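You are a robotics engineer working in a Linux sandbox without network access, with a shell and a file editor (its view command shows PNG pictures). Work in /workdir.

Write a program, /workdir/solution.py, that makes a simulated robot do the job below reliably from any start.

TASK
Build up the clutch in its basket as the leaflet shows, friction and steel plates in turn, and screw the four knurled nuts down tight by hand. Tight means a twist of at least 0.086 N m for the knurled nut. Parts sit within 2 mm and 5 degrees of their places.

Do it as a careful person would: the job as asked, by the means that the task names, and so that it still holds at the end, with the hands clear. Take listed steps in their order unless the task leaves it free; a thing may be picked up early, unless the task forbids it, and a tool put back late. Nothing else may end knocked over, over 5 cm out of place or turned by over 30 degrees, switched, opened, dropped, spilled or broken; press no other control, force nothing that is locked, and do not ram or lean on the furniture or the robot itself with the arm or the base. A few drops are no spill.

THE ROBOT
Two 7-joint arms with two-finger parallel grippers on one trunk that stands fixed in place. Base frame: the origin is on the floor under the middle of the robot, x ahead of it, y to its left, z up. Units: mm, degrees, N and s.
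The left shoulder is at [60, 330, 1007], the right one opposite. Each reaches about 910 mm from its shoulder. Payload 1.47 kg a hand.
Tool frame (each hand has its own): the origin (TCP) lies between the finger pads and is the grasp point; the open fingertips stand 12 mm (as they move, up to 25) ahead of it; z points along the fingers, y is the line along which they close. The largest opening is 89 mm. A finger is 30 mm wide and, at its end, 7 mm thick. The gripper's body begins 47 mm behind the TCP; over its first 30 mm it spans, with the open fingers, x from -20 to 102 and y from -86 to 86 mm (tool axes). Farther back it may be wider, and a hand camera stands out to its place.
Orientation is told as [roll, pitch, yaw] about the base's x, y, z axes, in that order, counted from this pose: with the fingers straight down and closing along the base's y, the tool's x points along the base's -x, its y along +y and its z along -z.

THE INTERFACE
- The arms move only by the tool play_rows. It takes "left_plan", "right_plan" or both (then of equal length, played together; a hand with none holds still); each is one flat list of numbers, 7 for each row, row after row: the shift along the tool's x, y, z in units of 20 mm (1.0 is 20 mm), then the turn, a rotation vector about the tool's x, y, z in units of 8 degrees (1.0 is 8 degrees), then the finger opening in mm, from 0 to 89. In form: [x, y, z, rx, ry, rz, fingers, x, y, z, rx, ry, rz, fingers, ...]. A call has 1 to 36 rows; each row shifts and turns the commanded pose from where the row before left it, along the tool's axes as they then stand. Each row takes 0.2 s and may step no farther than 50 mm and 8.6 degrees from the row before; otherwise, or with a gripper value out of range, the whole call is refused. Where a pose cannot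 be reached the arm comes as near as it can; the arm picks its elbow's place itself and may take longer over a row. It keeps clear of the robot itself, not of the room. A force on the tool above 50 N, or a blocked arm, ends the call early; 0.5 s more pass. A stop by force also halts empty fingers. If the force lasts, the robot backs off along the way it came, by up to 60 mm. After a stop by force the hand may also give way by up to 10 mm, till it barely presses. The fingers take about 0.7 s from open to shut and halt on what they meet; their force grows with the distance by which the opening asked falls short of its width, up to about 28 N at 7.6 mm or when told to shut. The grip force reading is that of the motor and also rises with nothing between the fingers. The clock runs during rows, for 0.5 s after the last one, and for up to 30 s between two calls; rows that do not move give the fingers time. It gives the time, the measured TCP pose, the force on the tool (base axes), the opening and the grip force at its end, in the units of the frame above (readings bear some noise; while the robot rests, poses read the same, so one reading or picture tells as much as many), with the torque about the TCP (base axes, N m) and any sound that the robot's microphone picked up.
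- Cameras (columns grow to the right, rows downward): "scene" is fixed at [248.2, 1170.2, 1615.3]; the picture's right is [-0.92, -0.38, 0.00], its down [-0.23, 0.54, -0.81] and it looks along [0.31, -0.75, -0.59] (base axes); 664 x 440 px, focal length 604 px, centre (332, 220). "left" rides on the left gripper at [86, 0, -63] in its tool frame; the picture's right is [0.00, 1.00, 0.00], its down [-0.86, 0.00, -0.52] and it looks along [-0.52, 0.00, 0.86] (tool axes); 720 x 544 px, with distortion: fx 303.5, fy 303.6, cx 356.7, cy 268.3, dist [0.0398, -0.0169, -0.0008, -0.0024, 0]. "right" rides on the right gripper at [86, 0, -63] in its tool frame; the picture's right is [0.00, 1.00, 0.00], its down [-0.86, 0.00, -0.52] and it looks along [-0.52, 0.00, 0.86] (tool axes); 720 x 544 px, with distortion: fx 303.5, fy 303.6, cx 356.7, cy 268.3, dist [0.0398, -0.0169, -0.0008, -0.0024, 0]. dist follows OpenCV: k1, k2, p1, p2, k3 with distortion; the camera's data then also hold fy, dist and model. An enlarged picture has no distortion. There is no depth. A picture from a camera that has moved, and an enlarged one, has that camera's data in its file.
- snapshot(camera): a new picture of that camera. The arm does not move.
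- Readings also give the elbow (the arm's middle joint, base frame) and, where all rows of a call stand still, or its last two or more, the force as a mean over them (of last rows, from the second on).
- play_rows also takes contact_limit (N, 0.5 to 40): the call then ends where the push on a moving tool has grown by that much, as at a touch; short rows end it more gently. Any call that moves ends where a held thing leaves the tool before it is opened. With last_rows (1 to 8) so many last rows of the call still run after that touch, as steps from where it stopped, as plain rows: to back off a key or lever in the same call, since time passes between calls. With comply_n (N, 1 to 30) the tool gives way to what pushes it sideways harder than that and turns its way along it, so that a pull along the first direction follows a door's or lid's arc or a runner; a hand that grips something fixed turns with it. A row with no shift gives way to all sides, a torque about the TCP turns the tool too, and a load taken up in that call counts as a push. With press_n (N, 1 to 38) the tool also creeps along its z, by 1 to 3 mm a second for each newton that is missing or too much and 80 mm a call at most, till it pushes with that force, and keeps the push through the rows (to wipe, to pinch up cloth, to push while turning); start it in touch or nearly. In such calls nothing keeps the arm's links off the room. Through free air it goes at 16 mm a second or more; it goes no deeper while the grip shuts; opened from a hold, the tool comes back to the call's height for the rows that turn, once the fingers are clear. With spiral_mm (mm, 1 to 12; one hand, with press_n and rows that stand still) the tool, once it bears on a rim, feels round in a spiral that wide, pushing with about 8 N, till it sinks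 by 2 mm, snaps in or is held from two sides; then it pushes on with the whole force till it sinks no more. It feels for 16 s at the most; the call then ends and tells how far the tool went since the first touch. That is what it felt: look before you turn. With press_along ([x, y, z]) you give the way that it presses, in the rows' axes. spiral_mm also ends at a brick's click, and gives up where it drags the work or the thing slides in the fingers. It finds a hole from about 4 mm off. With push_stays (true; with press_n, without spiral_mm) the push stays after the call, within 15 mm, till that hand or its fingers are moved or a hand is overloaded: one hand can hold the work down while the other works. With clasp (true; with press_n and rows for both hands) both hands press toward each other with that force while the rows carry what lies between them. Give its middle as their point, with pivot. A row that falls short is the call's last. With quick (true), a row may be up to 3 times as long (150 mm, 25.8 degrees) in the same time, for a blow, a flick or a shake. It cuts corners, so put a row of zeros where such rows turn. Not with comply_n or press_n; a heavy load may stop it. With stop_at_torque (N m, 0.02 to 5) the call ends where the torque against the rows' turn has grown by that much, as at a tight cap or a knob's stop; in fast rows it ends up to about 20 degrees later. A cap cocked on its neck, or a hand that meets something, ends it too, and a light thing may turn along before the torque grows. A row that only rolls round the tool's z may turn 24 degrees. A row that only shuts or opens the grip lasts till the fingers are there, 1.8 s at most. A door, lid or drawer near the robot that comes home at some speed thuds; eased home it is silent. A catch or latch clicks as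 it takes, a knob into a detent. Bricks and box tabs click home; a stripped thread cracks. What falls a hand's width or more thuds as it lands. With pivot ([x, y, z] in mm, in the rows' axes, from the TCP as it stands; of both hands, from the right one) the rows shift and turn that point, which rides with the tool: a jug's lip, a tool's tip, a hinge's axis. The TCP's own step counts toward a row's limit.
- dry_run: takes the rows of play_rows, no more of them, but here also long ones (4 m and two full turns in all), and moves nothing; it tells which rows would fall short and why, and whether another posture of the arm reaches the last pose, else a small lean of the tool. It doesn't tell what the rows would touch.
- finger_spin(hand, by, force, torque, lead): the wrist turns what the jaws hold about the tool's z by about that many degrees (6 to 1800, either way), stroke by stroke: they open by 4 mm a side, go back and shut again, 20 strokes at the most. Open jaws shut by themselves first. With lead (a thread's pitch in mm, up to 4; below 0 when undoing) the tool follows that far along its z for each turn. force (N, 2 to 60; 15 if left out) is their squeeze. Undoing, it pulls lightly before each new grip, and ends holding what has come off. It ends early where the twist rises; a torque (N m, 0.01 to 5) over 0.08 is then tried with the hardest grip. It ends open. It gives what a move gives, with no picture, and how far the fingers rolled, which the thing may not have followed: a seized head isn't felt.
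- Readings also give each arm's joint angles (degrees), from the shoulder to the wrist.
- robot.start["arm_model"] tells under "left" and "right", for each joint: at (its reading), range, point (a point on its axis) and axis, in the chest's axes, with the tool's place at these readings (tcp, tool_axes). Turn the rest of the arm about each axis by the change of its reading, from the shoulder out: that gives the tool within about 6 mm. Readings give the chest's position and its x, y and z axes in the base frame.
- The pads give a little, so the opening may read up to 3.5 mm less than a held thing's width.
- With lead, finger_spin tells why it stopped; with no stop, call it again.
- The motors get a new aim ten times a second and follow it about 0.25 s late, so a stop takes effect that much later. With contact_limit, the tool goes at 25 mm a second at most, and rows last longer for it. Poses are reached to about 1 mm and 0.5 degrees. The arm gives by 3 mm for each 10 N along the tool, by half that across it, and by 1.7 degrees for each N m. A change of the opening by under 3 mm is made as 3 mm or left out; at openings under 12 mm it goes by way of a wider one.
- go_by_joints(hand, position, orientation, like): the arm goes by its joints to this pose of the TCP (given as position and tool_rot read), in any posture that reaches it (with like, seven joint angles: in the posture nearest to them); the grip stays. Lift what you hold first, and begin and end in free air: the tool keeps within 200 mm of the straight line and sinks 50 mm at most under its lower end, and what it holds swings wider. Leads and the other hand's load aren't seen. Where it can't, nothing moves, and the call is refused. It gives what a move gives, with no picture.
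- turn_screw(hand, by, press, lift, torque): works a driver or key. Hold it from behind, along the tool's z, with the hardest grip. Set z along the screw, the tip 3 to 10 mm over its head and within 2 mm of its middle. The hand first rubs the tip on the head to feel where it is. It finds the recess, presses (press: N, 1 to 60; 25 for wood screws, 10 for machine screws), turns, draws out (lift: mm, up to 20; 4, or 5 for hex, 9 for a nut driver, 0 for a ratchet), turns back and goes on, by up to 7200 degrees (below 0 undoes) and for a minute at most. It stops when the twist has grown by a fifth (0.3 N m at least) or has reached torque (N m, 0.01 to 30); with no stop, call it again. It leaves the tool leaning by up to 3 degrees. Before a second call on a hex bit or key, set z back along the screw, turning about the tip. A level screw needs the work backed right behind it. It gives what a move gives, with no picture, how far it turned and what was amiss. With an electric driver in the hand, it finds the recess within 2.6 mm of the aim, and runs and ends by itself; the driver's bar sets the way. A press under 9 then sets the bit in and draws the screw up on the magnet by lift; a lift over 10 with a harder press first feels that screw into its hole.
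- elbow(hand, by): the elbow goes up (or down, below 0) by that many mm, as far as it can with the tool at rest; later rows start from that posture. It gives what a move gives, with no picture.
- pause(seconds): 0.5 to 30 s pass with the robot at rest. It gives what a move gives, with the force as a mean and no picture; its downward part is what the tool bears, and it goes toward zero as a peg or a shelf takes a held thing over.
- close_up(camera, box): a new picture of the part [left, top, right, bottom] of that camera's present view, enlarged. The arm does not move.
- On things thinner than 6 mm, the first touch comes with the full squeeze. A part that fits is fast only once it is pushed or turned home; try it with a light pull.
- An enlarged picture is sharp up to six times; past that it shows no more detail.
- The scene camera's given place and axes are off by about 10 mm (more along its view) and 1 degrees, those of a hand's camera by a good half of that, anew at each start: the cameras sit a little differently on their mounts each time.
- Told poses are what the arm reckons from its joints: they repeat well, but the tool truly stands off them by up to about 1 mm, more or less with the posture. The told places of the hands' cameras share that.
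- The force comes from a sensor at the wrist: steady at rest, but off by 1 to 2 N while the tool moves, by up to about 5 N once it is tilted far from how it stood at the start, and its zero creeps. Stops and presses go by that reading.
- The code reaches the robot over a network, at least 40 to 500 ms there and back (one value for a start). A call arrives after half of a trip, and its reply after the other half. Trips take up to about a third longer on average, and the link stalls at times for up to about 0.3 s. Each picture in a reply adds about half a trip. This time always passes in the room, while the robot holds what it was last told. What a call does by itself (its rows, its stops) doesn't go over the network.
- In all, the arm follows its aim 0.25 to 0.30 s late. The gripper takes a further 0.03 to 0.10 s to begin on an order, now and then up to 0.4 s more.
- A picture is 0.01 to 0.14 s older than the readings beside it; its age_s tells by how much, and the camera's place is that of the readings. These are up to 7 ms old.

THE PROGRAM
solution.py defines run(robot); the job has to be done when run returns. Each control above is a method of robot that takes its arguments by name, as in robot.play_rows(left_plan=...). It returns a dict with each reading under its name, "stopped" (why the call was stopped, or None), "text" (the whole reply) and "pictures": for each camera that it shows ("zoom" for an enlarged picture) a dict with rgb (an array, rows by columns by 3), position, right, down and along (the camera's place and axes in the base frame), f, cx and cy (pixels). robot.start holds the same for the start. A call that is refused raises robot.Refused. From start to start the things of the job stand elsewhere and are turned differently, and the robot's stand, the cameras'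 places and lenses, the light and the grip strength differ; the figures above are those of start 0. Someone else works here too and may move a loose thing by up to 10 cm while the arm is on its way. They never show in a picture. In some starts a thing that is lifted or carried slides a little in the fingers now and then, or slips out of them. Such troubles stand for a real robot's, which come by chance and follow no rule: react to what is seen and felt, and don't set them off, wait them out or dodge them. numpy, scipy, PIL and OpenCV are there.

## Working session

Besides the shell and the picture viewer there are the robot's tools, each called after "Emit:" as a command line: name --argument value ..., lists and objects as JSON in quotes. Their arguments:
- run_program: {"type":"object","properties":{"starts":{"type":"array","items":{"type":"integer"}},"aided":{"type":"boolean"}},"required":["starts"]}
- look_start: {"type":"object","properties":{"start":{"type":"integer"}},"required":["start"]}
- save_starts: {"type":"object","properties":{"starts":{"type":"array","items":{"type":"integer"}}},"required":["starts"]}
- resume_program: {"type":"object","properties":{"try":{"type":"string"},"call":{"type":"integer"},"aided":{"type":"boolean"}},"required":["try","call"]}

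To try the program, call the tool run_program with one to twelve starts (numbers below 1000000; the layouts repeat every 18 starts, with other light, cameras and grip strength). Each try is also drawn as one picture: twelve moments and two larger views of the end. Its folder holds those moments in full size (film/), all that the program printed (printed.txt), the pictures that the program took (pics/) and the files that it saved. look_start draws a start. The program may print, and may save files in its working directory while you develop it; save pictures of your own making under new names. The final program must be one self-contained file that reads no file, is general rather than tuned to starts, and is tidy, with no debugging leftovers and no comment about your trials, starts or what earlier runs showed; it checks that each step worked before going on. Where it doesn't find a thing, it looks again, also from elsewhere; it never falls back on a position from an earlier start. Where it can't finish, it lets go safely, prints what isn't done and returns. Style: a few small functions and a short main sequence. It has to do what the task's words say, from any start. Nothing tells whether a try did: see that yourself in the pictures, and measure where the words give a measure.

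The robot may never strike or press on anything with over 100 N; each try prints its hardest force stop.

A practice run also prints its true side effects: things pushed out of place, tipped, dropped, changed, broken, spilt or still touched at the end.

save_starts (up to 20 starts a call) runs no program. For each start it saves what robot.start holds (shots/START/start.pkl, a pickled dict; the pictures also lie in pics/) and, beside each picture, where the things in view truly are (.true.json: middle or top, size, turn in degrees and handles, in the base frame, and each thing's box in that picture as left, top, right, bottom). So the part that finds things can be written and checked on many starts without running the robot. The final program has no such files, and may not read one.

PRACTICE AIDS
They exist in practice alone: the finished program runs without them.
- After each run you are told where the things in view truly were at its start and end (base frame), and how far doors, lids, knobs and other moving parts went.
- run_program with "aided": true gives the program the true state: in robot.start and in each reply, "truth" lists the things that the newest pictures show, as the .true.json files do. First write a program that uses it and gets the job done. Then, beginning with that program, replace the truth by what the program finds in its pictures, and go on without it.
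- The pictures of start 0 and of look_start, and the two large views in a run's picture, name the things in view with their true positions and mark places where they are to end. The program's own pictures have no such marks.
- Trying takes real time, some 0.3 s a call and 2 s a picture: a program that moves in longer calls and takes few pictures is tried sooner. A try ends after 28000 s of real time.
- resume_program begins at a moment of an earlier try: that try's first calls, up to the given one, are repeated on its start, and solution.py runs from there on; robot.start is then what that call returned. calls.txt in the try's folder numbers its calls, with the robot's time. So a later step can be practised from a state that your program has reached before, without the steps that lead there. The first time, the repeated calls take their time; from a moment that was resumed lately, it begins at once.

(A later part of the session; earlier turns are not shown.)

```bash
cd /workdir; cat src/d_job.py
```

```text
# ---------------------------------------------------------------- finding the parts

PLATES = (FRICTION, STEEL, FRICTION, STEEL, FRICTION, STEEL, FRICTION)
LOOSE = (HUB, FRICTION, STEEL, PRESSURE, SPRING, NUT, LIFTER)
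EYE, CARRY, CLEAR = 235, 112, 66    # above the bench: the camera for a look, a load, and all loose things
STATIONS = (('right', 690, -170), ('left', 690, 430), ('left', 715, 130))


class Work:
    """The arms and what is known of the bench."""

    def __init__(self, robot):
        self.left, self.right = Arm(robot, 'left'), Arm(robot, 'right')
        self.bench = 740.      # a first guess at its height; measured along with the cameras
        self.basket = self.hub = None
        self.loose = {}        # for each kind of part, where such parts were last seen
        self.vacated = {}      # for each kind, where the left hand first took one, and its heading there
        self.busy = None       # the arm that is over the bench
        self.taken = None      # the part that it holds, and the tool's pose for putting it back

    def use(self, arm):
        """Send the other arm out of the way."""
        if self.busy not in (None, arm):
            self.busy.stand_by()
        self.busy = arm
        return arm

    def look_down(self, arm, point, size, heading=0., lean=15., height=EYE, opening=None):
        """A picture from straight above the point."""
        tool = hand_pose((*point[:2], self.bench + height), heading, lean) @ shift(*-CAMERA[:3, 3])
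        self.use(arm).travel(tool, self.bench + CARRY, opening=opening, rest=3)
        return arm.look(point, size)

    def overview(self, station):
        side, x, y = station
        middle = shift(x, y, self.bench)
        return self.look_down(getattr(self, side), middle[:3, 3], 420, height=340, opening=89), middle


def calibrate(work, station, part):
    """Find how the hand's camera sits, from views of one plate.  Tells the plate's height."""
    arm = getattr(work, station[0])
    for _ in range(3):
        view, middle = work.overview(station)
        plates = spot(view, part, raised(middle, part.rest), 200)
        if not plates:
            station = station[0], station[1] - 40, station[2] + 60 * arm.sign
            continue
        plate = min(plates, key=lambda pose: norm(pose[:3, 3] - arm.shoulder))
        views, poses = [], []
        for heading, lean, height, aside in ((0, 15, 200, 0), (-45, 15, 90, 0), (-45, 0, 130, -30), (0, 0, 90, 0),
                                             (45, 0, 130, 30), (45, 18, 90, 0), (0, 18, 90, -30)):
            arm.go(hand_pose(plate[:3, 3] + (0, aside, height), heading, lean), rest=3)
            view = arm.look(plate[:3, 3], 170)
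            for pose in spot(view, part, plate, 30)[:1]:
                views.append(view)
                poses.append(pose)
        if len(views) >= 6:
            mount, plate, score = find_mount(views, poses, part)
            if score > .7:
                arm.mount = mount
                return plate[2, 3]
    raise Trouble(f'the {arm.side} camera could not be set up on a {part.name}')


def survey(work, attempt, missed=None):
    """Look over the whole bench, from other places with each attempt, and note where the parts lie."""
    seen, patches = {part: [] for part in (BASKET, *LOOSE)}, []
    for side, x, y in STATIONS:
        dx, dy = ((0, 0), (30, 40), (-50, -40))[attempt % 3]
        view, middle = work.overview((side, x + dx, y + dy))
        for part, poses in seen.items():
            spread = LEVEL if part.radius > 30 else RESTING
            note(poses, spot(view, part, raised(middle, part.rest), 220, spread, .5))
        if missed in FALLEN:
            patches += [raised(pose, missed.rest - BOARD) for pose in view.patches(missed, raised(middle, BOARD), 220)]
    if work.basket is None:
        if not seen[BASKET]:
            return
        work.basket = seen[BASKET][0]
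    work.loose = {part: [pose for pose in seen[part] if apart(pose, work.basket) > 50] for part in LOOSE}
    work.loose[STEEL] = [pose for pose in work.loose[STEEL] if all(apart(pose, hub) > 12 for hub in seen[HUB])]
    small = work.loose[SPRING] + work.loose[NUT]
    work.loose[LIFTER] = [pose for pose in work.loose[LIFTER] if sum(12 < apart(pose, p) < 70 for p in small) > 3]
    if patches:
        note(work.loose[missed], [pose for pose in patches if 70 < apart(pose, work.basket) < 420])


def note(places, poses):
    for pose in poses:
        if all(apart(pose, other) > 12 for other in places):
            places.append(pose)


def frame_size(part):
    return 170 if part.radius > 30 else 60


def posture_of(work, view, part, guess):
    """How a small part near the guess rests: the model that matches best, and its pose; None if none does."""
    wood = view.has_colour(WOOD, guess)
    ground = shift(*guess[:2, 3], work.bench + BOARD * wood)
    upright = guess if wood or apart(guess, work.basket) < 50 else ground
    best, sight = .5, None
    for model, near in [(part, upright)] + [(model, ground) for model in FALLEN[part]]:
        for start, flip in product(spot(view, model, near, 18, RESTING)[:1], (0, 180)):
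            pose, score = fit(view, model, start @ shift(rz=flip), RESTING)
            score += .1 * (model is part or part is SPRING)    # a spring's coils break its outline
            if score > best:
                best, sight = score, (model, pose)
    return sight


def look_at(work, part, guess):
    """A close look for the part near the guess.  Tells its model, its pose and the view; else None."""
    far = not work.left.reaches(hand_pose(guess[:3, 3], work.left.bearing(guess), 8, TIP))
    if far and part in FALLEN and apart(guess, work.basket) > 50:
        return None
    arm = work.right if far and guess[1, 3] < 0 else work.left
    view = work.look_down(arm, guess[:3, 3], frame_size(part), opening=min(44, part.width + 8))
    if part in FALLEN:
        sight = posture_of(work, view, part, guess)
        return sight and (*sight, view)
    poses = spot(view, part, guess, 15) or spot(view, part, guess, 15, FREE)
    return (part, poses[0], view) if poses else None


def find(work, part):
    """A loose part's pose and the view of it.  One that has fallen over is first turned up."""
    for attempt in range(5):
        places, sight = work.loose[part], None
        places.sort(key=lambda pose: (apart(pose, work.basket) > 50, norm(pose[:3, 3] - work.left.shoulder)))
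        while places and not sight:
            sight = look_at(work, part, places.pop(0))
        if not sight:
            survey(work, attempt, part)
        elif sight[0] is part:
            return sight[1:]
        else:
            turn_up(work, part, *sight[:2])
    raise Trouble(f'no {part.name} was found')


# ---------------------------------------------------------------- taking and carrying
# A grasp is the tool's pose in the frame of the part that it holds.  The ring plates are held
# from within by spreading the fingers, so that they stay level when let go; all else is pinched.

def free_opening(part):
    return part.width + (-6 if part in PLATES else 6)


def turned_to(heading, part, pose, grasp):
    """The part at this pose or a like one, turned so that the tool is headed as nearly as can be that way."""
    turn = wrap(heading - yaw_of(pose @ grasp))
    return pose @ shift(rz=part.period * round(turn / part.period) if part.period else turn)


def ring_grips(work, arm, part, pose, view):
    """Tool poses with the fingers inside a plate's ring, where the bench below is clear, the best first."""
    clutter = cv2.GaussianBlur(view.clutter(pose, 45), (0, 0), 2)
    prints = np.array([(x, side * (part.width / 2 + y), 0)
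                       for x in (-20, -16, -8, 0, 8, 16, 20) for y in (-4, 0, 4) for side in (1, -1)])
    options = []
    for heading in range(-60, 61, 3):
        turn = heading - yaw_of(pose)
        askew = abs(wrap(turn, part.period)) * (part is STEEL)    # to its teeth, and so later to the studs
        if askew > 9:
            continue
        x, y, _ = np.round(prints @ shift(rz=turn)[:3, :3].T).astype(int).T + 45
        for lean in range(10 if arm is work.left else 4, 25):
            depth = 2 + 15 * np.tan(np.radians(lean))
            tool = pose @ hand_pose(part.middle[:3] / 2, turn, lean, tip(part.width) - depth)
            tool = raised(tool, max(0, work.bench - lowest_tip(tool, part.width - 11)))
            options.append((100 * clutter[y, x].mean() + lean + askew + abs(heading) / 20, tool))
    return [tool for _, tool in sorted(options, key=lambda option: option[0])]


def roomiest(work, pose, tools):
    """The tool poses for a small part, first those that keep the fingers clear of its neighbours."""
    view, level = work.left.look(pose[:3, 3], 130), shift(*pose[:2, 3], work.bench + BOARD)
    others = [other @ part.middle for part in (SPRING, NUT) for other in spot(view, part, level, 55, RESTING)
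              if apart(other, pose) > 8]

    def room(tool):
        return min([12] + [norm(np.maximum(abs(inv(tool) @ other)[:2] - (15, 25.5), 0)) for other in others])

    return sorted(tools, key=lambda tool: -round(room(tool)))


def grips(work, part, pose, view, grasp, heading):
    """The tool poses from which the part may be taken, the best first, and the opening for them."""
    arm = work.busy
    if part in PLATES:
        return ring_grips(work, arm, part, pose, view), part.width - 11
    if arm is work.right:
        return [hand_pose(pose[:3, 3] + (0, 0, 13), 0, lean, TIP) for lean in (8, 12, 16)], 40
    if part.period:
        return [turned_to(arm.bearing(pose), part, pose, grasp) @ grasp], 75 if part is HUB else 36
    headings = heading + np.array(sorted(range(-90, 91, 10), key=abs))
    return roomiest(work, pose, [turned_to(h, part, pose, grasp) @ grasp for h in headings]), part.width + 9


def descend(work, arm, tool, opening=None):
    """Go over all loose things to the tool's pose, feeling the way down.  Tells whether it got there."""
    clear = CARRY if apart(tool, work.basket) < 100 else CLEAR
    height = max(36, work.bench + clear - lowest_tip(tool, opening or 16))
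    arm.travel(raised(tool, height), work.bench + CARRY, opening=opening, rest=3)
    arm.settle(raised(tool, height), 1)
    if arm.lower(height - 3) > 2:
        return False
    arm.go(tool, step=3., rest=0)
    return True


def pick(work, part, pose, tools, opening):
    """Grip the part from the first of these tool poses that is in reach, and lift it.  Tells the grasp."""
    arm = work.busy
    tool = next(filter(arm.reaches, tools), None)
    if tool is None:
        raise Trouble(f'the {part.name} lies out of reach')
    if arm is work.left:
        work.vacated.setdefault(part, (shift(*pose[:3, 3]), yaw_of(tool)))
    if not descend(work, arm, tool, opening):
        raise Trouble(f'the fingers met something above the {part.name}')
    work.taken = part, tool
    if part in PLATES:
        arm.jaws(part.width + 8)
    elif abs(arm.jaws(0) - part.width) > 4:
        raise Trouble(f'the fingers did not close on the {part.name}')
    grasp = inv(pose) @ arm.pose
    arm.go(raised(arm.aim, 20), step=8., rest=0)
    arm.go(raised(arm.aim, work.bench + CARRY - 20 - pose[2, 3]), step=25., rest=0)
    return grasp


def take(work, part, grasp=None, heading=0.):
    """Bring a part of this kind into the left hand, by way of the right one if need be.  Tells the grasp."""
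    for _ in range(3):
        pose, view = find(work, part)
        held = pick(work, part, pose, *grips(work, part, pose, view, grasp, heading))
        if work.busy is work.left:
            return held
        hand_over(work, part, held)
    raise Trouble(f'the {part.name} does not come within reach of the left hand')


def in_hand(arm, part, grasp):
    """The grasp as the camera sees it now."""
    guess = arm.pose @ inv(grasp)
    if part in PLATES or abs(arm.read('gripper_width') - part.width) < 4:
        view = arm.look(guess @ part.middle, 150 if part.period else 50)
        if part.period:
            starts, spread = [guess] + likely_poses(view, part, guess, 12)[:1], FREE
        else:
            starts, spread = [arm.pose @ shift(y=y) @ inv(grasp) for y in (0, 1.2, -1.2)], (.1, 2, 3, .5, 1, .01)
        fits = [fit(view, part, raised(start, up), spread) for start in starts for up in (0, 2, -2)]
        pose, score = max(fits, key=lambda result: result[1])
        if score > .35:
            aside = between(arm.pose, pose)[1]    # fingers let a thing go midway between them
            return inv(pose) @ arm.pose @ shift(y=aside)
    raise Trouble(f'the {part.name} is no longer held as it was taken')


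def carry(work, arm, part, grasp, goal, height):
    """Hold the part that high over its goal, wherever it now sits in the fingers.  Tells the grasp."""
    arm.travel(raised(goal @ grasp, work.bench + CARRY - goal[2, 3]), 0, step=30.)
    seen = in_hand(arm, part, grasp)
    for _ in range(3):
        grasp = seen
        arm.settle(raised(goal @ grasp, height), .8 if part in PLATES else .5)
        seen = in_hand(arm, part, grasp)
        slid = between(inv(grasp), inv(seen))
        if norm(slid[:3]) < 1.5 and norm(slid[3:]) < 3:
            return grasp
    raise Trouble(f'the {part.name} keeps sliding in the fingers')


def feed(arm, depth, limit=4.):
    """Lower what is held by about the depth.  Where it catches on the way, try a little to each side."""
    goal = raised(arm.aim, -depth)
    short = arm.lower(depth, limit)
    for x, y in ((0, 0), (.9, 0), (-.9, 0), (0, .9), (0, -.9), (1, 1), (-1, -1), (1, -1), (-1, 1)):
        if short > 5:
            arm.settle(shift(x, y, short + 1.5) @ goal, .4)
            short = arm.lower(arm.aim[2, 3] - goal[2, 3], limit)
    if short > 5:
        raise Trouble('the part does not go in')


def let_go(work, opening):
    """Free what is held and draw the fingers up, with a feel for anything that comes along."""
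    arm = work.busy
    arm.jaws(opening)
    work.taken = None
    if arm.play(arm.rows(raised(arm.aim, 12), step=4., rest=0), contact_limit=8):
        raise Trouble('the fingers caught on something')


def hand_over(work, part, grasp):
    """Lay what the right hand holds on a vacated place of the rack, for the left hand."""
    if STEEL not in work.vacated:
        raise Trouble(f'there is no place to hand the {part.name} over')
    arm, (place, heading) = work.right, work.vacated[STEEL]
    goal = place @ shift(rz=wrap(heading - yaw_of(grasp)))
    carry(work, arm, part, grasp, goal, 20)
    arm.lower(17.5 if part in PLATES else 20, 3)
    let_go(work, 36 if part in PLATES else free_opening(part))
    work.loose[part].append(goal)


def put_back(work):
    """Lay down whatever the hand may still hold at the place where it was taken."""
    if work.taken:
        (part, tool), arm = work.taken, work.busy
        with suppress(Trouble):
            if tool is not None and (part in PLATES or arm.read('gripper_width') > 4):
                descend(work, arm, tool)
        with suppress(Trouble):
            let_go(work, free_opening(part))


def lay_out(work, part, model, pose):
    """Move a fallen part to the hub's vacated place, with its top to the left.  Tells its model and pose there."""
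    arm, (place, _) = work.left, work.vacated[HUB]
    tools = [arm.within_reach(pose @ hand_pose((x, 0, 0), turn, 0, TIP)) for x in (0, -7, 7) for turn in (0, 180)]
    tools = [raised(tool, pose[2, 3] + 2 - lowest_tip(tool, 24)) for tool in tools]
    grasp = pick(work, model, pose, roomiest(work, pose, tools), model.width + 8)
    arm.go(hand_pose(place[:3, 3] + (0, 0, CARRY), 0, 0, TIP), rest=0)
    descend(work, arm, place @ shift(z=.5, rz=75) @ grasp)
    let_go(work, free_opening(model))
    sight = look_at(work, part, place)
    if not sight or sight[0] is part:
        raise Trouble(f'the {model.name} does not lie as it was put')
    return sight[0], turned_to(75, *sight[:2], np.eye(4))


def turn_up(work, part, model, pose):
    """Give a fallen part most of a quarter turn toward upright and let it rock the rest of the way.

    The lifter cannot stand on its stem, so it is hung in a spring."""
    arm, (place, _) = work.left, work.vacated[HUB]
    model, pose = lay_out(work, part, model, pose)
    drop = 2
    if part is LIFTER and model.period:
        place, drop = raised(find(work, SPRING)[0], 8), 7
    grasp = inv(model.posture) @ pick(work, model, pose, [pose @ hand_pose((6, 0, 3.6), 0, -10, TIP)], part.width + 8)
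    tilt = max(0, tilt_of(model.posture) - 80)
    goal = shift(*place[:3, 3], rz=arm.bearing(place)) @ shift(z=drop + 8 * np.sin(np.radians(tilt)), ry=tilt)
    above = raised(goal @ grasp @ shift(y=inv(grasp)[1, 3]), 50)
    arm.go(hand_pose((*place[:2, 3], work.bench + CARRY), arm.bearing(place), 0, TIP), rest=0)
    arm.travel(above, work.bench + CARRY, rest=3)
    arm.settle(above, .7)
    feed(arm, 50, 3)
    let_go(work, free_opening(part))
    work.loose[part].append(place)


# ---------------------------------------------------------------- building up the clutch

def stud_tops(work):
    """Crosswise, a far one first."""
    tops = [work.hub @ shift(rz=angle) @ shift(25, 0, STUD_TOP) for angle in (45, 135, 225, 315)]
    far = int(np.argmax([norm(top[:3, 3] - work.left.shoulder) for top in tops]))
    return [shift(*tops[(far + k) % 4][:3, 3]) for k in (0, 2, 1, 3)]


def look_in(work, part, guess, spread, heading=None):
    """The part's pose in the clutch, from above; None if it is seen from no side."""
    heading = work.left.bearing(guess) if heading is None else heading
    for turn in (0, 25, -25):
        view = work.look_down(work.left, (guess @ part.middle)[:3], frame_size(part) - 20, heading + turn)
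        heights = (0, 12, 24, 36) if turn and part in (HUB, PRESSURE) else (0,)    # it may be stuck on the way
        poses = spot(view, part, guess, 5, spread, .5 if part is LIFTER else .35, heights)
        if poses:
            return poses[0]
    if part in (FRICTION, STEEL_RIM) and view.has_colour(part, guess):
        return raised(guess, 5)    # it is there, but lies askew
    return None


def install(work, part, seat, put, play):
    """Put a part in until it is seen to lie at its seat's height, within the play.  Tells its pose."""
    def seen():
        model = STEEL_RIM if part is STEEL else part
        pose = look_in(work, model, seat, FREE if model.period else LEVEL)
        return pose, pose is not None and abs(pose[2, 3] - seat[2, 3]) < play and tilt_of(pose) < 2.5

    for attempt in range(5):
        try:
            put(work, part, seat)
        except Trouble as trouble:
            print(f'Trying again: {trouble}.')
            put_back(work)
            survey(work, attempt, part)
        pose, seated = seen()
        for twist in (2, 5, 12, 20):
            if pose is not None and not seated and part in PLATES:
                rub_down(work, seat, twist)
                pose, seated = seen()
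        if seated:
            return pose
        if pose is not None:
            if part in PLATES and pose[2, 3] < work.hub[2, 3] + SPLINES + 4:
                break
            work.loose[part].append(pose)
    raise Trouble(f'the {part.name} could not be seated')


def put_hub(work, part, seat):
    arm = work.left
    grasp = take(work, part, hand_pose((0, 0, 46), 45, 12, 7))
    carry(work, arm, part, grasp, turned_to(arm.bearing(seat), part, seat, grasp), RIM + 5)
    feed(arm, RIM + 8, 6)
    let_go(work, 66)


def put_plate(work, part, seat):
    """Lower a plate into the basket's mouth, in line with the slots or splines, and let it sink in."""
    arm = work.left
    grasp = take(work, part)
    carry(work, arm, part, grasp, turned_to(0, part, seat, grasp), work.hub[2, 3] + RIM + 12 - seat[2, 3])
    arm.lower(lowest_tip(arm.aim, free_opening(part)) - work.hub[2, 3] - SPLINES - 1.5)
    let_go(work, free_opening(part))


def rub_down(work, seat, twist):
    """Press on a plate that hangs, with a fingertip on each side of the hub, and rub it round until it drops."""
    arm = work.left
    tool = hand_pose(work.hub[:3, 3] + (2, 0, RIM + 12), yaw_of(work.basket), 9, tip(83))
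    arm.travel(tool, work.bench + CARRY, opening=83, step=15., rest=3)
    arm.lower(lowest_tip(arm.aim, 83) - seat[2, 3])
    turns = np.arange(24) * np.pi / 4
    ring = [shift(1.5 * np.cos(a), 1.5 * np.sin(a)) @ arm.aim @ shift(rz=twist * np.sin(a / 3)) for a in turns]
    arm.play([(pose, 83) for pose in [arm.aim] * 4 + ring + [arm.aim] * 2], press_n=6)
    let_go(work, 83)


def put_lifter(work, part, seat):
    """The pads hold it near their front edge, so that their backings pass behind the studs."""
    arm = work.left
    heading = arm.bearing(seat) + wrap(yaw_of(work.hub) + 45 - arm.bearing(seat), 90)
    grasp = take(work, part, hand_pose((0, 0, 21), 0, 8, TIP) @ shift(-10.5), heading)
    carry(work, arm, part, grasp, turned_to(heading, part, seat, grasp), 40)
    feed(arm, 42)
    let_go(work, 21)


def put_pressure_plate(work, part, seat):
    arm, height = work.left, work.hub[2, 3] + STUD_TOP + 5 - seat[2, 3]
    grasp = take(work, part, hand_pose((0, 0, 13), 45, 8, TIP) @ shift(-11))
    carry(work, arm, part, grasp, turned_to(arm.bearing(seat), part, seat, grasp), height)
    feed(arm, height)
    let_go(work, 29)


def put_spring(work, part, seat):
    arm, heading = work.left, work.left.bearing(seat)
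    grasp = take(work, part, hand_pose((0, 0, 15), 0, 16, TIP), heading)
    carry(work, arm, part, grasp, turned_to(heading, part, seat, grasp), work.hub[2, 3] + STUD_TOP + 5 - seat[2, 3])
    feed(arm, lowest_tip(arm.aim) - work.hub[2, 3] - KNOB - 2.5, 3)
    let_go(work, 21)


def find_stud(work, top, heading=None):
    pose = look_in(work, STUD, top, RESTING, heading)
    if pose is None:
        raise Trouble('a stud is not where it should be')
    return shift(*pose[:3, 3])


def fit_hub(work):
    basket = look_in(work, BASKET, work.basket, LEVEL, -45)
    if basket is None:
        raise Trouble('the basket is not where it was seen')
    work.basket = basket
    hub = install(work, HUB, basket, put_hub, 3)
    work.hub = shift(*hub[:3, 3], rz=yaw_of(hub))


def fit_plate(work, part, height):
    seat = shift(*work.hub[:3, 3], rz=yaw_of(work.basket if part is FRICTION else work.hub))
    install(work, part, raised(seat, height), put_plate, 1.6)


def fit_lifter(work):
    install(work, LIFTER, raised(work.hub, 6), put_lifter, 7)


def fit_pressure_plate(work):
    install(work, PRESSURE, raised(work.hub, 22.5), put_pressure_plate, 2)


def fit_spring(work, top):
    install(work, SPRING, raised(find_stud(work, top), 27.5 - STUD_TOP), put_spring, 7)


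# ---------------------------------------------------------------- the nuts

PITCH, THREAD = 1., 5.     # mm a turn, and how far a nut is screwed down
SUNK = 7.5                 # how far a tight nut's underside lies below the stud's top
TIGHT = .086               # N m


class Wrench:
    """The left hand at one stud.  It turns about the upright through a point between its fingertips."""

    def __init__(self, arm, top):
        self.arm, self.point, self.lowest = arm, None, None
        for lean, sweep in product(range(4, 25, 2), (119, 102, 85)):
            headings = arm.bearing(top) + np.arange(sweep / 2, -sweep / 2 - 1, -8.5)
            if all(arm.reaches(hand_pose(raised(top, 12)[:3, 3], heading, lean, TIP)) for heading in headings):
                self.lean, self.sweep, self.headings = lean, sweep, headings
                return
        raise Trouble('a stud is out of reach')

    def next_stroke(self):
        """The poses of a clockwise stroke that follows the thread down."""
        heights = np.maximum(self.point[2] + (self.headings - self.headings[0]) * PITCH / 360, self.lowest)
        self.point[2] = heights[-1]
        return [hand_pose((*self.point[:2], z), h, self.lean, TIP) for h, z in zip(self.headings, heights)]

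    def play(self, steps):
        if self.arm.play(steps):
            raise Trouble('the hand was stopped while turning a nut')

    def new_grip(self, stroke):
        return [(pose, 22) for pose in [self.arm.aim] * 2 + stroke[-2::-1]] + [(stroke[0], 0)] * 3

    def spin(self, held=False):
        stroke = self.next_stroke()
        self.play(([] if held else self.new_grip(stroke)) + [(pose, 0) for pose in stroke[1:] + stroke[-1:]])

    def torque(self):
        lever = (self.arm.read('position') - self.point) / 1000
        return (self.arm.read('moment') + np.cross(lever, self.arm.read('force')))[2]

    def twist(self):
        """A stroke in short steps.  Tells the greatest torque in it, over that with the fingers open."""
        stroke, felt = self.next_stroke(), []
        self.play(self.new_grip(stroke))
        for first in range(1, len(stroke), 2):
            self.play([(pose, 0) for pose in stroke[first:first + 2]])
            felt.append(self.torque())
        self.arm.jaws(22)
        return max(felt) - self.torque()

    def tighten(self, turns, wanted):
        """Turn until so many strokes have met the twist of a tight nut.  Tells whether any has."""
        tight = 0
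        for _ in range(int(turns * 360 / self.sweep)):
            tight += self.twist() > TIGHT
            if tight == wanted:
                break
        return tight > 0


def put_nut(work, part, seat):
    """Set a nut on its stud and screw it down."""
    arm, top = work.left, raised(seat, SUNK)
    wrench = Wrench(arm, top)
    grasp = take(work, part, hand_pose((0, 0, 6.5), 0, wrench.lean, TIP), wrench.headings[0])
    carry(work, arm, part, grasp, turned_to(wrench.headings[0], part, top, grasp), 4)
    if arm.lower(11, 3) < 1:
        raise Trouble('the nut did not meet its stud')
    work.taken = part, None
    wrench.point = (arm.aim @ shift(z=TIP))[:3, 3]
    wrench.lowest = wrench.point[2] - THREAD - .5
    wrench.spin(held=True)
    wrench.point[:2] = top[:2, 3]
    for _ in range(int((THREAD / PITCH - .8) * 360 / wrench.sweep)):
        wrench.spin()
    wrench.tighten(3, 3)
    let_go(work, 22)


def fit_nut(work, top):
    install(work, NUT, raised(find_stud(work, top), -SUNK), put_nut, 12)


def retighten(work, top):
    arm, wrench = work.left, Wrench(work.left, top)
    nut = look_in(work, NUT, raised(top, -SUNK), RESTING)
    if nut is None:
        raise Trouble('a nut is not on its stud')
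    wrench.point = nut[:3, 3] + (0, 0, 6.5)
    wrench.lowest = wrench.point[2]
    above = hand_pose(wrench.point + (0, 0, 18), wrench.headings[-1], wrench.lean, TIP)
    arm.travel(above, work.bench + CARRY, opening=22, rest=3)
    arm.settle(above)
    if arm.lower(18) > 3:
        raise Trouble('the fingers met something beside a nut')
    tight = wrench.tighten(6, 1)
    let_go(work, 22)
    if not tight:
        raise Trouble('a nut does not come tight')


# ---------------------------------------------------------------- the job

def prepare(work):
    work.right.unfold()
    work.left.unfold()
    work.bench = calibrate(work, STATIONS[1], FRICTION) - RAILS
    calibrate(work, STATIONS[0], STEEL)
    for attempt in range(3):
        survey(work, attempt)
        if work.basket is not None:
            return
    raise Trouble('the basket was not found')


def steps(work):
    """The leaflet's steps in their order, each with its name."""
    yield 'finding the parts', prepare, ()
    yield 'the hub', fit_hub, ()
    height = 4.4
    for number, part in enumerate(PLATES, 1):
        yield f'plate {number} ({part.name})', fit_plate, (part, height)
        height += part.edges[:, 2].max()
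    yield 'the lifter', fit_lifter, ()
    yield 'the pressure plate', fit_pressure_plate, ()
    for name, step in (('spring', fit_spring), ('nut', fit_nut), ('final tightening', retighten)):
        for number, top in enumerate(stud_tops(work), 1):
            yield f'{name} {number}', step, (top,)


def run(robot):
    work = Work(robot)
    for name, step, arguments in steps(work):
        try:
            step(work, *arguments)
        except (Trouble, robot.Refused) as trouble:
            print(f'Not done: {name} and all after it, because {trouble}.')
            break
    with suppress(Trouble, robot.Refused):
        put_back(work)
        work.busy.stand_by()
```

```bash
cd /workdir; cat dev/build.py dev/debug.py dev/off2.py dev/t6.py dev/t_post.py dev/x5.py; ls runs | tail -40; ls dev
```

```text
import sys,base64,argparse,pickle
p=argparse.ArgumentParser(); p.add_argument('--stop'); p.add_argument('--resume'); p.add_argument('--truth',action='store_true'); p.add_argument('--clean',action='store_true'); p.add_argument('--extra'); a=p.parse_args()
s=''.join(open(f'/workdir/src/{n}.py').read() for n in ('a_geo','b_see','c_arm','d_job'))
if not a.clean:
    r=base64.b64encode(open(a.resume,'rb').read()) if a.resume else None
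    if r: print('resume at call',pickle.load(open(a.resume,'rb'))['calls'])
    s+=f'\n\nSTOP={a.stop!r}; TRUTH={a.truth}; RESUME={r!r}\n'+open('/workdir/dev/debug.py').read()
    if a.extra: s+=open(a.extra).read()
compile(s,'solution.py','exec'); open('/workdir/solution.py','w').write(s)


# ======================= development instrumentation =======================
import pickle, time, traceback, base64
np.set_printoptions(precision=2, suppress=True, linewidth=200)
LOG = open('log.txt', 'w'); STATE = dict(n=0, clock=0, calls=0, t0=time.time(), robot=None, work=None)
def log(*a): print(f"[{STATE['calls']:4d} {STATE['clock']:6.1f}]", *a, file=LOG, flush=True)
def v6(M):
    return np.r_[M[:3, 3], yaw_of(M), tilt_of(M) if M[2, 2] > 0 else 180 - tilt_of(M)]
class Spy:
    def __init__(s, r): s._r = r; s.start = r.start; s.Refused = r.Refused
    def __getattr__(s, k):
        f = getattr(s._r, k)
        def g(**kw):
            r = f(**kw); STATE['calls'] += 1; STATE['clock'] = r.get('clock', STATE['clock'])
            if r.get('stopped'): log('   STOP', str(r['stopped'])[:150])
            t = r.get('text', '')
            for line in t.split('\n'):
                if any(w in line.lower() for w in ('sound', 'heard', 'short', 'thud', 'click', 'crack')): log('   TEXT', line[:200])
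            return r
        return g
_look = Arm.look
def look(s, point, size):
    v = _look(s, point, size); STATE['n'] += 1; v.n = STATE['n']
    cv2.imwrite(f'v{v.n:03d}.jpg', v.rgb[:, :, ::-1], [cv2.IMWRITE_JPEG_QUALITY, 95])
    pickle.dump(dict(told=v.told, pose=v.pose, focal=v.focal, centre=v.centre, tool=s.pose, width=s.read('gripper_width')), open(f'v{v.n:03d}.pkl', 'wb'))
    STATE['view'] = v
    return v
Arm.look = look
def draw(v, part, poses):
    im = v.rgb[:, :, ::-1].copy()
    for p in poses:
        p = p if part.period else p @ v.facing(p)
        for u in v.pixels(placed(part.edges, p)[:, :3]): cv2.circle(im, tuple(np.clip(u * 16, -1e5, 1e5).astype(int).tolist()), 12, (0, 0, 255), -1, cv2.LINE_AA, 4)
    cv2.imwrite(f'd{v.n:03d}.jpg', im)
_fit = fit
def fit(view, part, guess, spread):
    p, s = _fit(view, part, guess, spread); STATE.setdefault('scores', []).append(round(float(s), 2)); return p, s
_spot = spot
def spot(view, part, guess, reach, *a, **k):
    STATE['scores'] = []; r = _spot(view, part, guess, reach, *a, **k)
    if reach == 55: log(f'  near v{view.n}', part.name, [p[:2, 3].round().astype(int).tolist() for p in r][:6])
    elif reach == 18: pass
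    elif reach < 100: draw(view, part, r); log(f'  spot v{view.n}', part.name, [v6(p) for p in r[:2]], 'off', between(guess, r[0])[:3] if r else '', sorted(STATE['scores'])[::-1][:3])
    elif r: log(f'  spot v{view.n}', part.name, [p[:3, 3].round().astype(int).tolist() for p in r])
    return r
TRUE = {'hub': 'clutch hub', 'lifter': 'clutch lifter', 'spring': 'clutch spring', 'nut': 'knurled nut'}
def truth(arm, part, pose):
    if 'truth' not in STATE['robot'].start or not TRUTH: return ''
    t = [t for t in STATE['robot'].snapshot(camera=arm.side).get('truth', []) if t['name'] == TRUE.get(part.name, part.name)]
    if not t: return 'truth none'
    t = min(t, key=lambda t: norm(np.array(t['centre']) - pose[:3, 3]))
    return f"truth {t['centre']} yaw {t['yaw']} tilt {t['tilt']}"
_in_hand = in_hand
def in_hand(arm, part, grasp):
    STATE['scores'] = []
    try:
        g = _in_hand(arm, part, grasp)
    except Trouble:
        log('  in_hand FAILED', STATE['n'], STATE['scores'], 'w', arm.read('gripper_width'), truth(arm, part, arm.pose)); raise
    p = arm.pose @ inv(g); q = arm.pose @ inv(grasp); draw(STATE['view'], part, [p])
    d = np.r_[(inv(arm.pose) @ p)[:3, 3] - (inv(arm.pose) @ q)[:3, 3], tilt_of(inv(q) @ p), wrap(yaw_of(inv(q) @ p), part.period) if part.period else 0]
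    log(f"  in_hand v{STATE['n']}", part.name, v6(p), 'moved(tool)', d, max(STATE['scores']), 'w', arm.read('gripper_width'), truth(arm, part, p))
    return g
def wrap_method(name):
    f = getattr(Arm, name)
    def g(s, *a, **k):
        r = f(s, *a, **k)
        log('  ', s.side[0], name, [round(float(x), 1) for x in a if np.ndim(x) == 0], '->', None if r is None else np.round(r, 1), v6(s.pose), 'err', s.pose[:3, 3] - s.aim[:3, 3], 'F', s.read('force'), 'w', s.read('gripper_width'), s.read('grip_force'))
        return r
    setattr(Arm, name, g)
for _n in ('lower', 'jaws'): wrap_method(_n)
def wrap_function(name, show):
    f = globals()[name]
    def g(*a, **k):
        r = f(*a, **k); log('  ', name, *show(r, *a)); return r
    globals()[name] = g
wrap_function('find_mount', lambda r, *a: (between(np.eye(4), r[0]), v6(r[1]), round(r[2], 2)))
def nut_truth(arm):
    if 'truth' not in STATE['robot'].start or not TRUTH: return ''
    p = (arm.pose @ shift(z=TIP))[:2, 3]
    return [(t['centre'], t['yaw']) for t in STATE['robot'].snapshot(camera='left').get('truth', []) if t['name'] == 'knurled nut' and norm(np.array(t['centre'][:2]) - p) < 10]
_twist = Wrench.twist
def twist(s):
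    r = _twist(s); log('   twist', round(float(r), 3), s.point, 'grip', STATE.get('gf'), nut_truth(s.arm)); return r
Wrench.twist = twist
_spin = Wrench.spin
def spin(s, held=False):
    _spin(s, held); a = s.arm; STATE['gf'] = a.read('grip_force')
    log('   spin', *((s.lean, s.sweep) if held else ()), s.point, round(float(s.torque()), 3), 'F', a.read('force'), 'w', a.read('gripper_width'), 'err', a.pose[:3, 3] - a.aim[:3, 3])
Wrench.spin = spin
def restore(work):
    d = pickle.loads(base64.b64decode(RESUME)); STATE['calls'] = d['calls']
    for k, v in d['work'].items(): setattr(work, k, v)
    work.loose = {p: d['loose'].get(p.name, []) for p in LOOSE}
    work.vacated = {p: d['vacated'][p.name] for p in LOOSE if p.name in d.get('vacated', {})}
    for a in (work.left, work.right):
        for k, v in d[a.side].items(): setattr(a, k, v)
        if norm(between(a.aim, a.pose)) > 3: a.aim = a.pose; a.opening = float(a.read('gripper_width'))
    work.busy = getattr(work, d['busy'])
    return d
_steps = steps
def steps(work):
    STATE['work'] = work; skip = RESUME is not None
    if skip: d = restore(work)
    for item in _steps(work):
        if skip and item[0] != d['name']: continue
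        skip = False
        log('==', item[0], f"real {time.time() - STATE['t0']:.0f}")
        if work.busy:
            pickle.dump(dict(name=item[0], calls=STATE['calls'], work={k: v for k, v in vars(work).items() if k not in ('left', 'right', 'loose', 'busy', 'vacated', 'taken')}, vacated={p.name: v for p, v in work.vacated.items()}, loose={p.name: v for p, v in work.loose.items()}, busy=work.busy.side,
                         **{a.side: dict(aim=a.aim, opening=a.opening, mount=a.mount) for a in (work.left, work.right)}), open('state_' + item[0].split(' (')[0].replace(' ', '_') + '.pkl', 'wb'))
        if item[0] == STOP: print('stopped before', STOP); return
        yield item
_Trouble_init = Trouble.__init__
def _ti(s, *a): _Trouble_init(s, *a); log('!! TROUBLE', *a)
Trouble.__init__ = _ti
_run = run
def run(robot):
    STATE['robot'] = robot = Spy(robot)
    if RESUME is not None: robot.start = {**robot.start, 'chest position': [0, 0, 1007]}
    try: _run(robot)
    except Exception: log(traceback.format_exc()); print(traceback.format_exc()[-400:])
    log('end', f"real {time.time() - STATE['t0']:.0f}")
import pickle,re,glob,time
exec(open('/workdir/src/a_geo.py').read()+open('/workdir/src/b_see.py').read()+open('/workdir/src/c_arm.py').read()+open('/workdir/src/d_job.py').read())
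np.set_printoptions(precision=2,suppress=True,linewidth=200)
def view(run,n):
    d=pickle.load(open(f'/workdir/runs/{run}/v{n:03d}.pkl','rb')); P=d['pose']
    v=View(dict(position=P[:3,3],right=P[:3,0],down=P[:3,1],along=P[:3,2],f=d['focal'],cx=d['centre'][0],cy=d['centre'][1],rgb=cv2.imread(f'/workdir/runs/{run}/v{n:03d}.jpg')[:,:,::-1]),np.eye(4))
    v.tool=d['tool']; v.width=d['width']; v.told=d['told']; return v
def v6(M): return np.r_[M[:3,3],yaw_of(M),tilt_of(M)]
def draw(v,part,poses,im=None,col=(0,0,255)):
    im=v.rgb[:,:,::-1].copy() if im is None else im
    for p in poses:
        for u in v.pixels(placed(part.edges,p)[:,:3]): cv2.circle(im,tuple(np.clip(u*16,-1e5,1e5).astype(int).tolist()),12,col,-1,cv2.LINE_AA,4)
    return im
def sheet(ims,cols):
    ims=[cv2.copyMakeBorder(i[:546,:720],0,546-min(546,i.shape[0]),0,720-min(720,i.shape[1]),0) for i in ims]
    while len(ims)%cols: ims.append(ims[0]*0)
    im=np.vstack([np.hstack(ims[i:i+cols]) for i in range(0,len(ims),cols)])
    if im.shape[1]>1700: im=cv2.resize(im,None,fx=1700/im.shape[1],fy=1700/im.shape[1],interpolation=cv2.INTER_AREA)
    cv2.imwrite('/workdir/dev/show.png',im)
exec(open('/workdir/dev/off2.py').read())
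import sys
def centre_of(v,z):
    c=np.array(v.rgb.shape[1::-1])/2; d=v.pose[:3,:3]@np.r_[(c-v.centre)/v.focal,1]; return v.pose[:3,3]+d*(z-v.pose[2,3])/d[2]
cases=[]
for run,part,ns,near in (('033_start0',LIFTER,range(31,103),[(600,260),(612,217)]),('033_start3',LIFTER,range(31,85),[(601,260)]),('033_start11',LIFTER,range(31,80),[(598,260)]),('033_start14',LIFTER,range(31,42),[(602,263),(631,212)]),('033_start0',NUT,range(187,190),[(605,253)]),('033_start8',LIFTER,range(27,42),[(600,257),(590,254),(607,216),(622,212)])):
    s=open(f'runs/{run}/log.txt').read(); bench=float(re.search(r'find_mount \[.*?\] \[ *\S+ +\S+ +(\S+)',s).group(1))-9
    for n in ns:
        if f'posture {n} ' not in s: continue
        v=view(run,n); c=centre_of(v,bench+part.rest)
        if min(norm(c[:2]-q) for q in near)<24: cases.append((run,n,part,v,shift(*c[:2],bench)))
if __name__=='__main__':
  ims=[]
  for run,n,part,v,g in cases:
    sc=[];best=(0,)
    for m in FALLEN[part]:
        p=spot(v,m,g,18,RESTING,0.)
        r=[fit(v,m,p[0]@shift(rz=f),RESTING) for f in (0,180)] if p else []
        sc.append([int(100*s) for _,s in r])
        for q,s in r:
            if s>best[0]: best=(s,m,q)
    print(run,n,g[:2,3].round(),sc,v.has_colour(WOOD,g))
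    im=draw(v,best[1],[best[2]]) if best[0] else v.rgb[:,:,::-1].copy(); cv2.putText(im,f'{run[4:]} {n} {best[0]:.2f}',(5,40),0,1.3,(0,0,255),2); ims.append(im)
  sheet(ims[:20],4)
exec(open('/workdir/dev/off2.py').read())
import sys
class W: pass
def test(run,n,part,guess,bench):
    w=W(); w.bench=bench; w.basket=shift(785,160,776); v=view(run,n); t=time.time()
    wood=v.has_colour(WOOD,guess); ground=shift(*guess[:2,3],bench+BOARD*wood)
    sc=[]
    for m,near in [(part,guess if wood else ground)]+[(m,ground) for m in FALLEN[part]]:
        p=spot(v,m,near,18,RESTING,0.)
        sc.append([int(100*fit(v,m,p[0]@shift(rz=f),RESTING)[1]) for f in (0,180)][:1+(m.period==360)] if p else None)
    return wood,sc,round(time.time()-t,1)
P={'lifter':LIFTER,'spring':SPRING,'nut':NUT}
for f in sorted(sum([glob.glob(f'runs/{a}*/log.txt') for a in sys.argv[1:]],[])):
    run=f.split('/')[1]; s=open(f).read()
    b=re.search(r'find_mount \[.*?\] \[ *\S+ +\S+ +(\S+)',s)
    if not b: continue
    bench=float(b.group(1))-9
    for n,fal,name,x,y,z in re.findall(r'spot v(\d+) (fallen )?(lifter|spring|nut) \[array\(\[ *(\S+) *, *(\S+) *, *(\S+) *,',s):
        g=shift(float(x),float(y),bench+P[name].rest)
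        if apart(g,shift(785,160))<60: continue
        print(run,n,fal+name,int(float(z)),*test(run,int(n),P[name],g,bench),flush=True)
# test: topple parts, then let the program turn them up
_steps5 = steps
def truths(work, part):
    t = STATE['robot'].snapshot(camera='left').get('truth', [])
    return [(x['centre'], x['yaw'], x['tilt']) for x in t if x['name'] == TRUE[part.name] and (x['centre'][1] > 150 or x['tilt'] > 3 or part is LIFTER)]
GR = {LIFTER: 21, SPRING: 15, NUT: 7}
def lay(work, x, y, z, heading):
    arm = work.left
    arm.go(hand_pose((x, y, work.bench + CARRY), heading, 0, TIP), rest=0)
    arm.travel(raised(hand_pose((x, y, work.bench + z), heading, 68, TIP), 40), work.bench + CARRY, rest=3); arm.lower(40, 2)
    let_go(work, 24)
def topple(work, part, x, y, heading, over):
    arm = work.left
    take(work, part, hand_pose((0, 0, GR[part]), 0, 0, TIP) @ shift(-5), 0)
    lay(work, x, y, 11, 0 if over else heading)
    if over:
        s = look_at(work, part, shift(x, y, work.bench))
        if s and s[0].period:
            pick(work, s[0], s[1], [s[1] @ hand_pose((-6, 0, 3.6), 180, -10, TIP)], 24)
            lay(work, x, y, 2 + (14 if part is NUT else 11), heading)
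    work.look_down(arm, (x, y, work.bench), 100); log('  TOPPLED', truths(work, part))
_feed = feed
def feed(arm, depth, *a):
    _feed(arm, depth, *a)
    if depth == 50: log('   J', arm.read('joint angles'))
_posture_of = posture_of
def posture_of(work, view, part, guess):
    r = _posture_of(work, view, part, guess); log('  posture', view.n, r and (r[0].name, r[0].posture is not None and round(tilt_of(r[0].posture)), v6(r[1])))
    if r: draw(view, r[0], [r[1]])
    return r
def test(work, part, *where):
    topple(work, part, *where)
    survey(work, 0, part)
    log('  PLACES', [p[:3, 3].round().astype(int).tolist() for p in work.loose[part]])
    for k in range(3):
        try:
            g = take(work, part, hand_pose((0, 0, GR[part]), 0, 8, TIP), 0); in_hand(work.left, part, g)
            print('RESULT', part.name, 'held at try', k, truths(work, part))
            home = work.vacated[part][0] @ shift(rz=-yaw_of(g)) @ g
            work.left.travel(raised(home, 40), work.bench + CARRY, rest=3); work.left.settle(raised(home, 40)); feed(work.left, 39.9); let_go(work, 22)
            break
        except Trouble as t: print(part.name, t); put_back(work); survey(work, 1, part)
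def steps(work):
    for item in _steps5(work):
        yield item
        if item[0] == 'the hub': break
    k = int(abs(work.hub[0, 3]) * 100) % 6
    print('mode', k)
    yield 'lifter', test, (LIFTER, 600, 260, (-40, 0, 30)[k % 3], k % 2)
    yield 'spring', test, (SPRING, 640, 240, (0, 30, -40)[k % 3], 0)
    yield 'nut', test, (NUT, 610, 250, (30, -40, 0)[k % 3], 1 - k % 2)
027_start11
027_start5
027_start6
027_start7
027_start9
028_start5
029_start12
029_start13
029_start14
029_start15
029_start17
029_start18
029_start19
029_start20
029_start21
029_start22
029_start26
029_start27
030_start14
031_start28
031_start29
031_start30
031_start31
031_start32
031_start33
031_start34
031_start35
031_start36
031_start37
031_start38
031_start39
032_start0
032_start14
032_start3
033_start0
033_start11
033_start14
033_start3
033_start5
033_start8
ba.py
build.py
c1.py
cal1.py
debug.py
dims.py
dims2.py
ed.py
ef.py
fing.py
geo.py
lay.py
lay2.py
leaf.png
lib0.py
lib1.py
lib2.py
m_left0.png
m_left1.png
m_scene0.png
m_scene1.png
mont.py
mounts.pkl
o.png
o1.py
o2.py
o3.py
o4.py
o5.py
o6.py
o7.py
o8.py
off.py
off2.py
p1.png
p2.png
prof.py
prof2.py
prof3.py
rack.py
reach.py
s2.png
seats.pkl
sh.py
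sh2.py
show.png
show.py
sm.sh
t1.py
t10.py
t11.py
t2.py
t3.py
t4.py
t5.py
t6.py
t7.py
t8.py
t9.py
t_blob.py
t_blob2.py
t_post.py
tr.sh
x.py
x1.py
x2.py
x3.py
x4.py
x5.py
```

```bash
cd /workdir; time python3 dev/t6.py
```

```text
033_start0 36 [604. 268.] [[41, 18], [59, 27], [15, 15]] False
033_start0 38 [612. 217.] [[41, 16], [49, 25], [22, 22]] False
033_start0 52 [618. 214.] [[40, 16], [43, 28], [26, 26]] False
033_start0 69 [617. 223.] [[36, 19], [45, 23], [16, 16]] False
033_start0 86 [618. 214.] [[41, 15], [45, 27], [26, 26]] False
033_start0 101 [615. 221.] [[37, 16], [48, 24], [23, 23]] False
033_start3 40 [603. 265.] [[44, 23], [49, 30], [16, 16]] False
033_start3 54 [603. 265.] [[41, 24], [48, 31], [15, 15]] False
033_start3 68 [604. 269.] [[41, 21], [48, 31], [17, 17]] False
033_start3 83 [602. 263.] [[39, 23], [49, 29], [15, 15]] False
033_start11 38 [602. 265.] [[38, 23], [27, 31], [17, 17]] False
033_start11 50 [602. 265.] [[19, 22], [24, 31], [16, 16]] False
033_start11 60 [602. 267.] [[21, 22], [26, 32], [16, 16]] False
033_start11 75 [600. 260.] [[39, 22], [20, 28], [13, 13]] False
033_start14 39 [604. 264.] [[25, 21], [51, 30], [14, 14]] False
033_start14 41 [631. 212.] [[40, 18], [57, 27], [20, 20]] False
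033_start0 187 [609. 258.] [[44, 37], [27, 27]] False
033_start0 188 [614. 270.] [[43, 35], [25, 25]] False
033_start0 189 [611. 244.] [[43, 35], [29, 29]] False
033_start8 27 [602. 260.] [[18, 19], [52, 27], [17, 17]] False
033_start8 35 [596. 262.] [[15, 17], [13, 11], [90, 90]] False
033_start8 37 [609. 216.] [[17, 16], [13, 13], [75, 75]] False
033_start8 39 [599. 248.] [[], [0, 0], []] False
033_start8 41 [610. 216.] [[43, 25], [61, 22], [20, 20]] False
real	0m32.712s
user	0m32.479s
sys	0m0.319s
```

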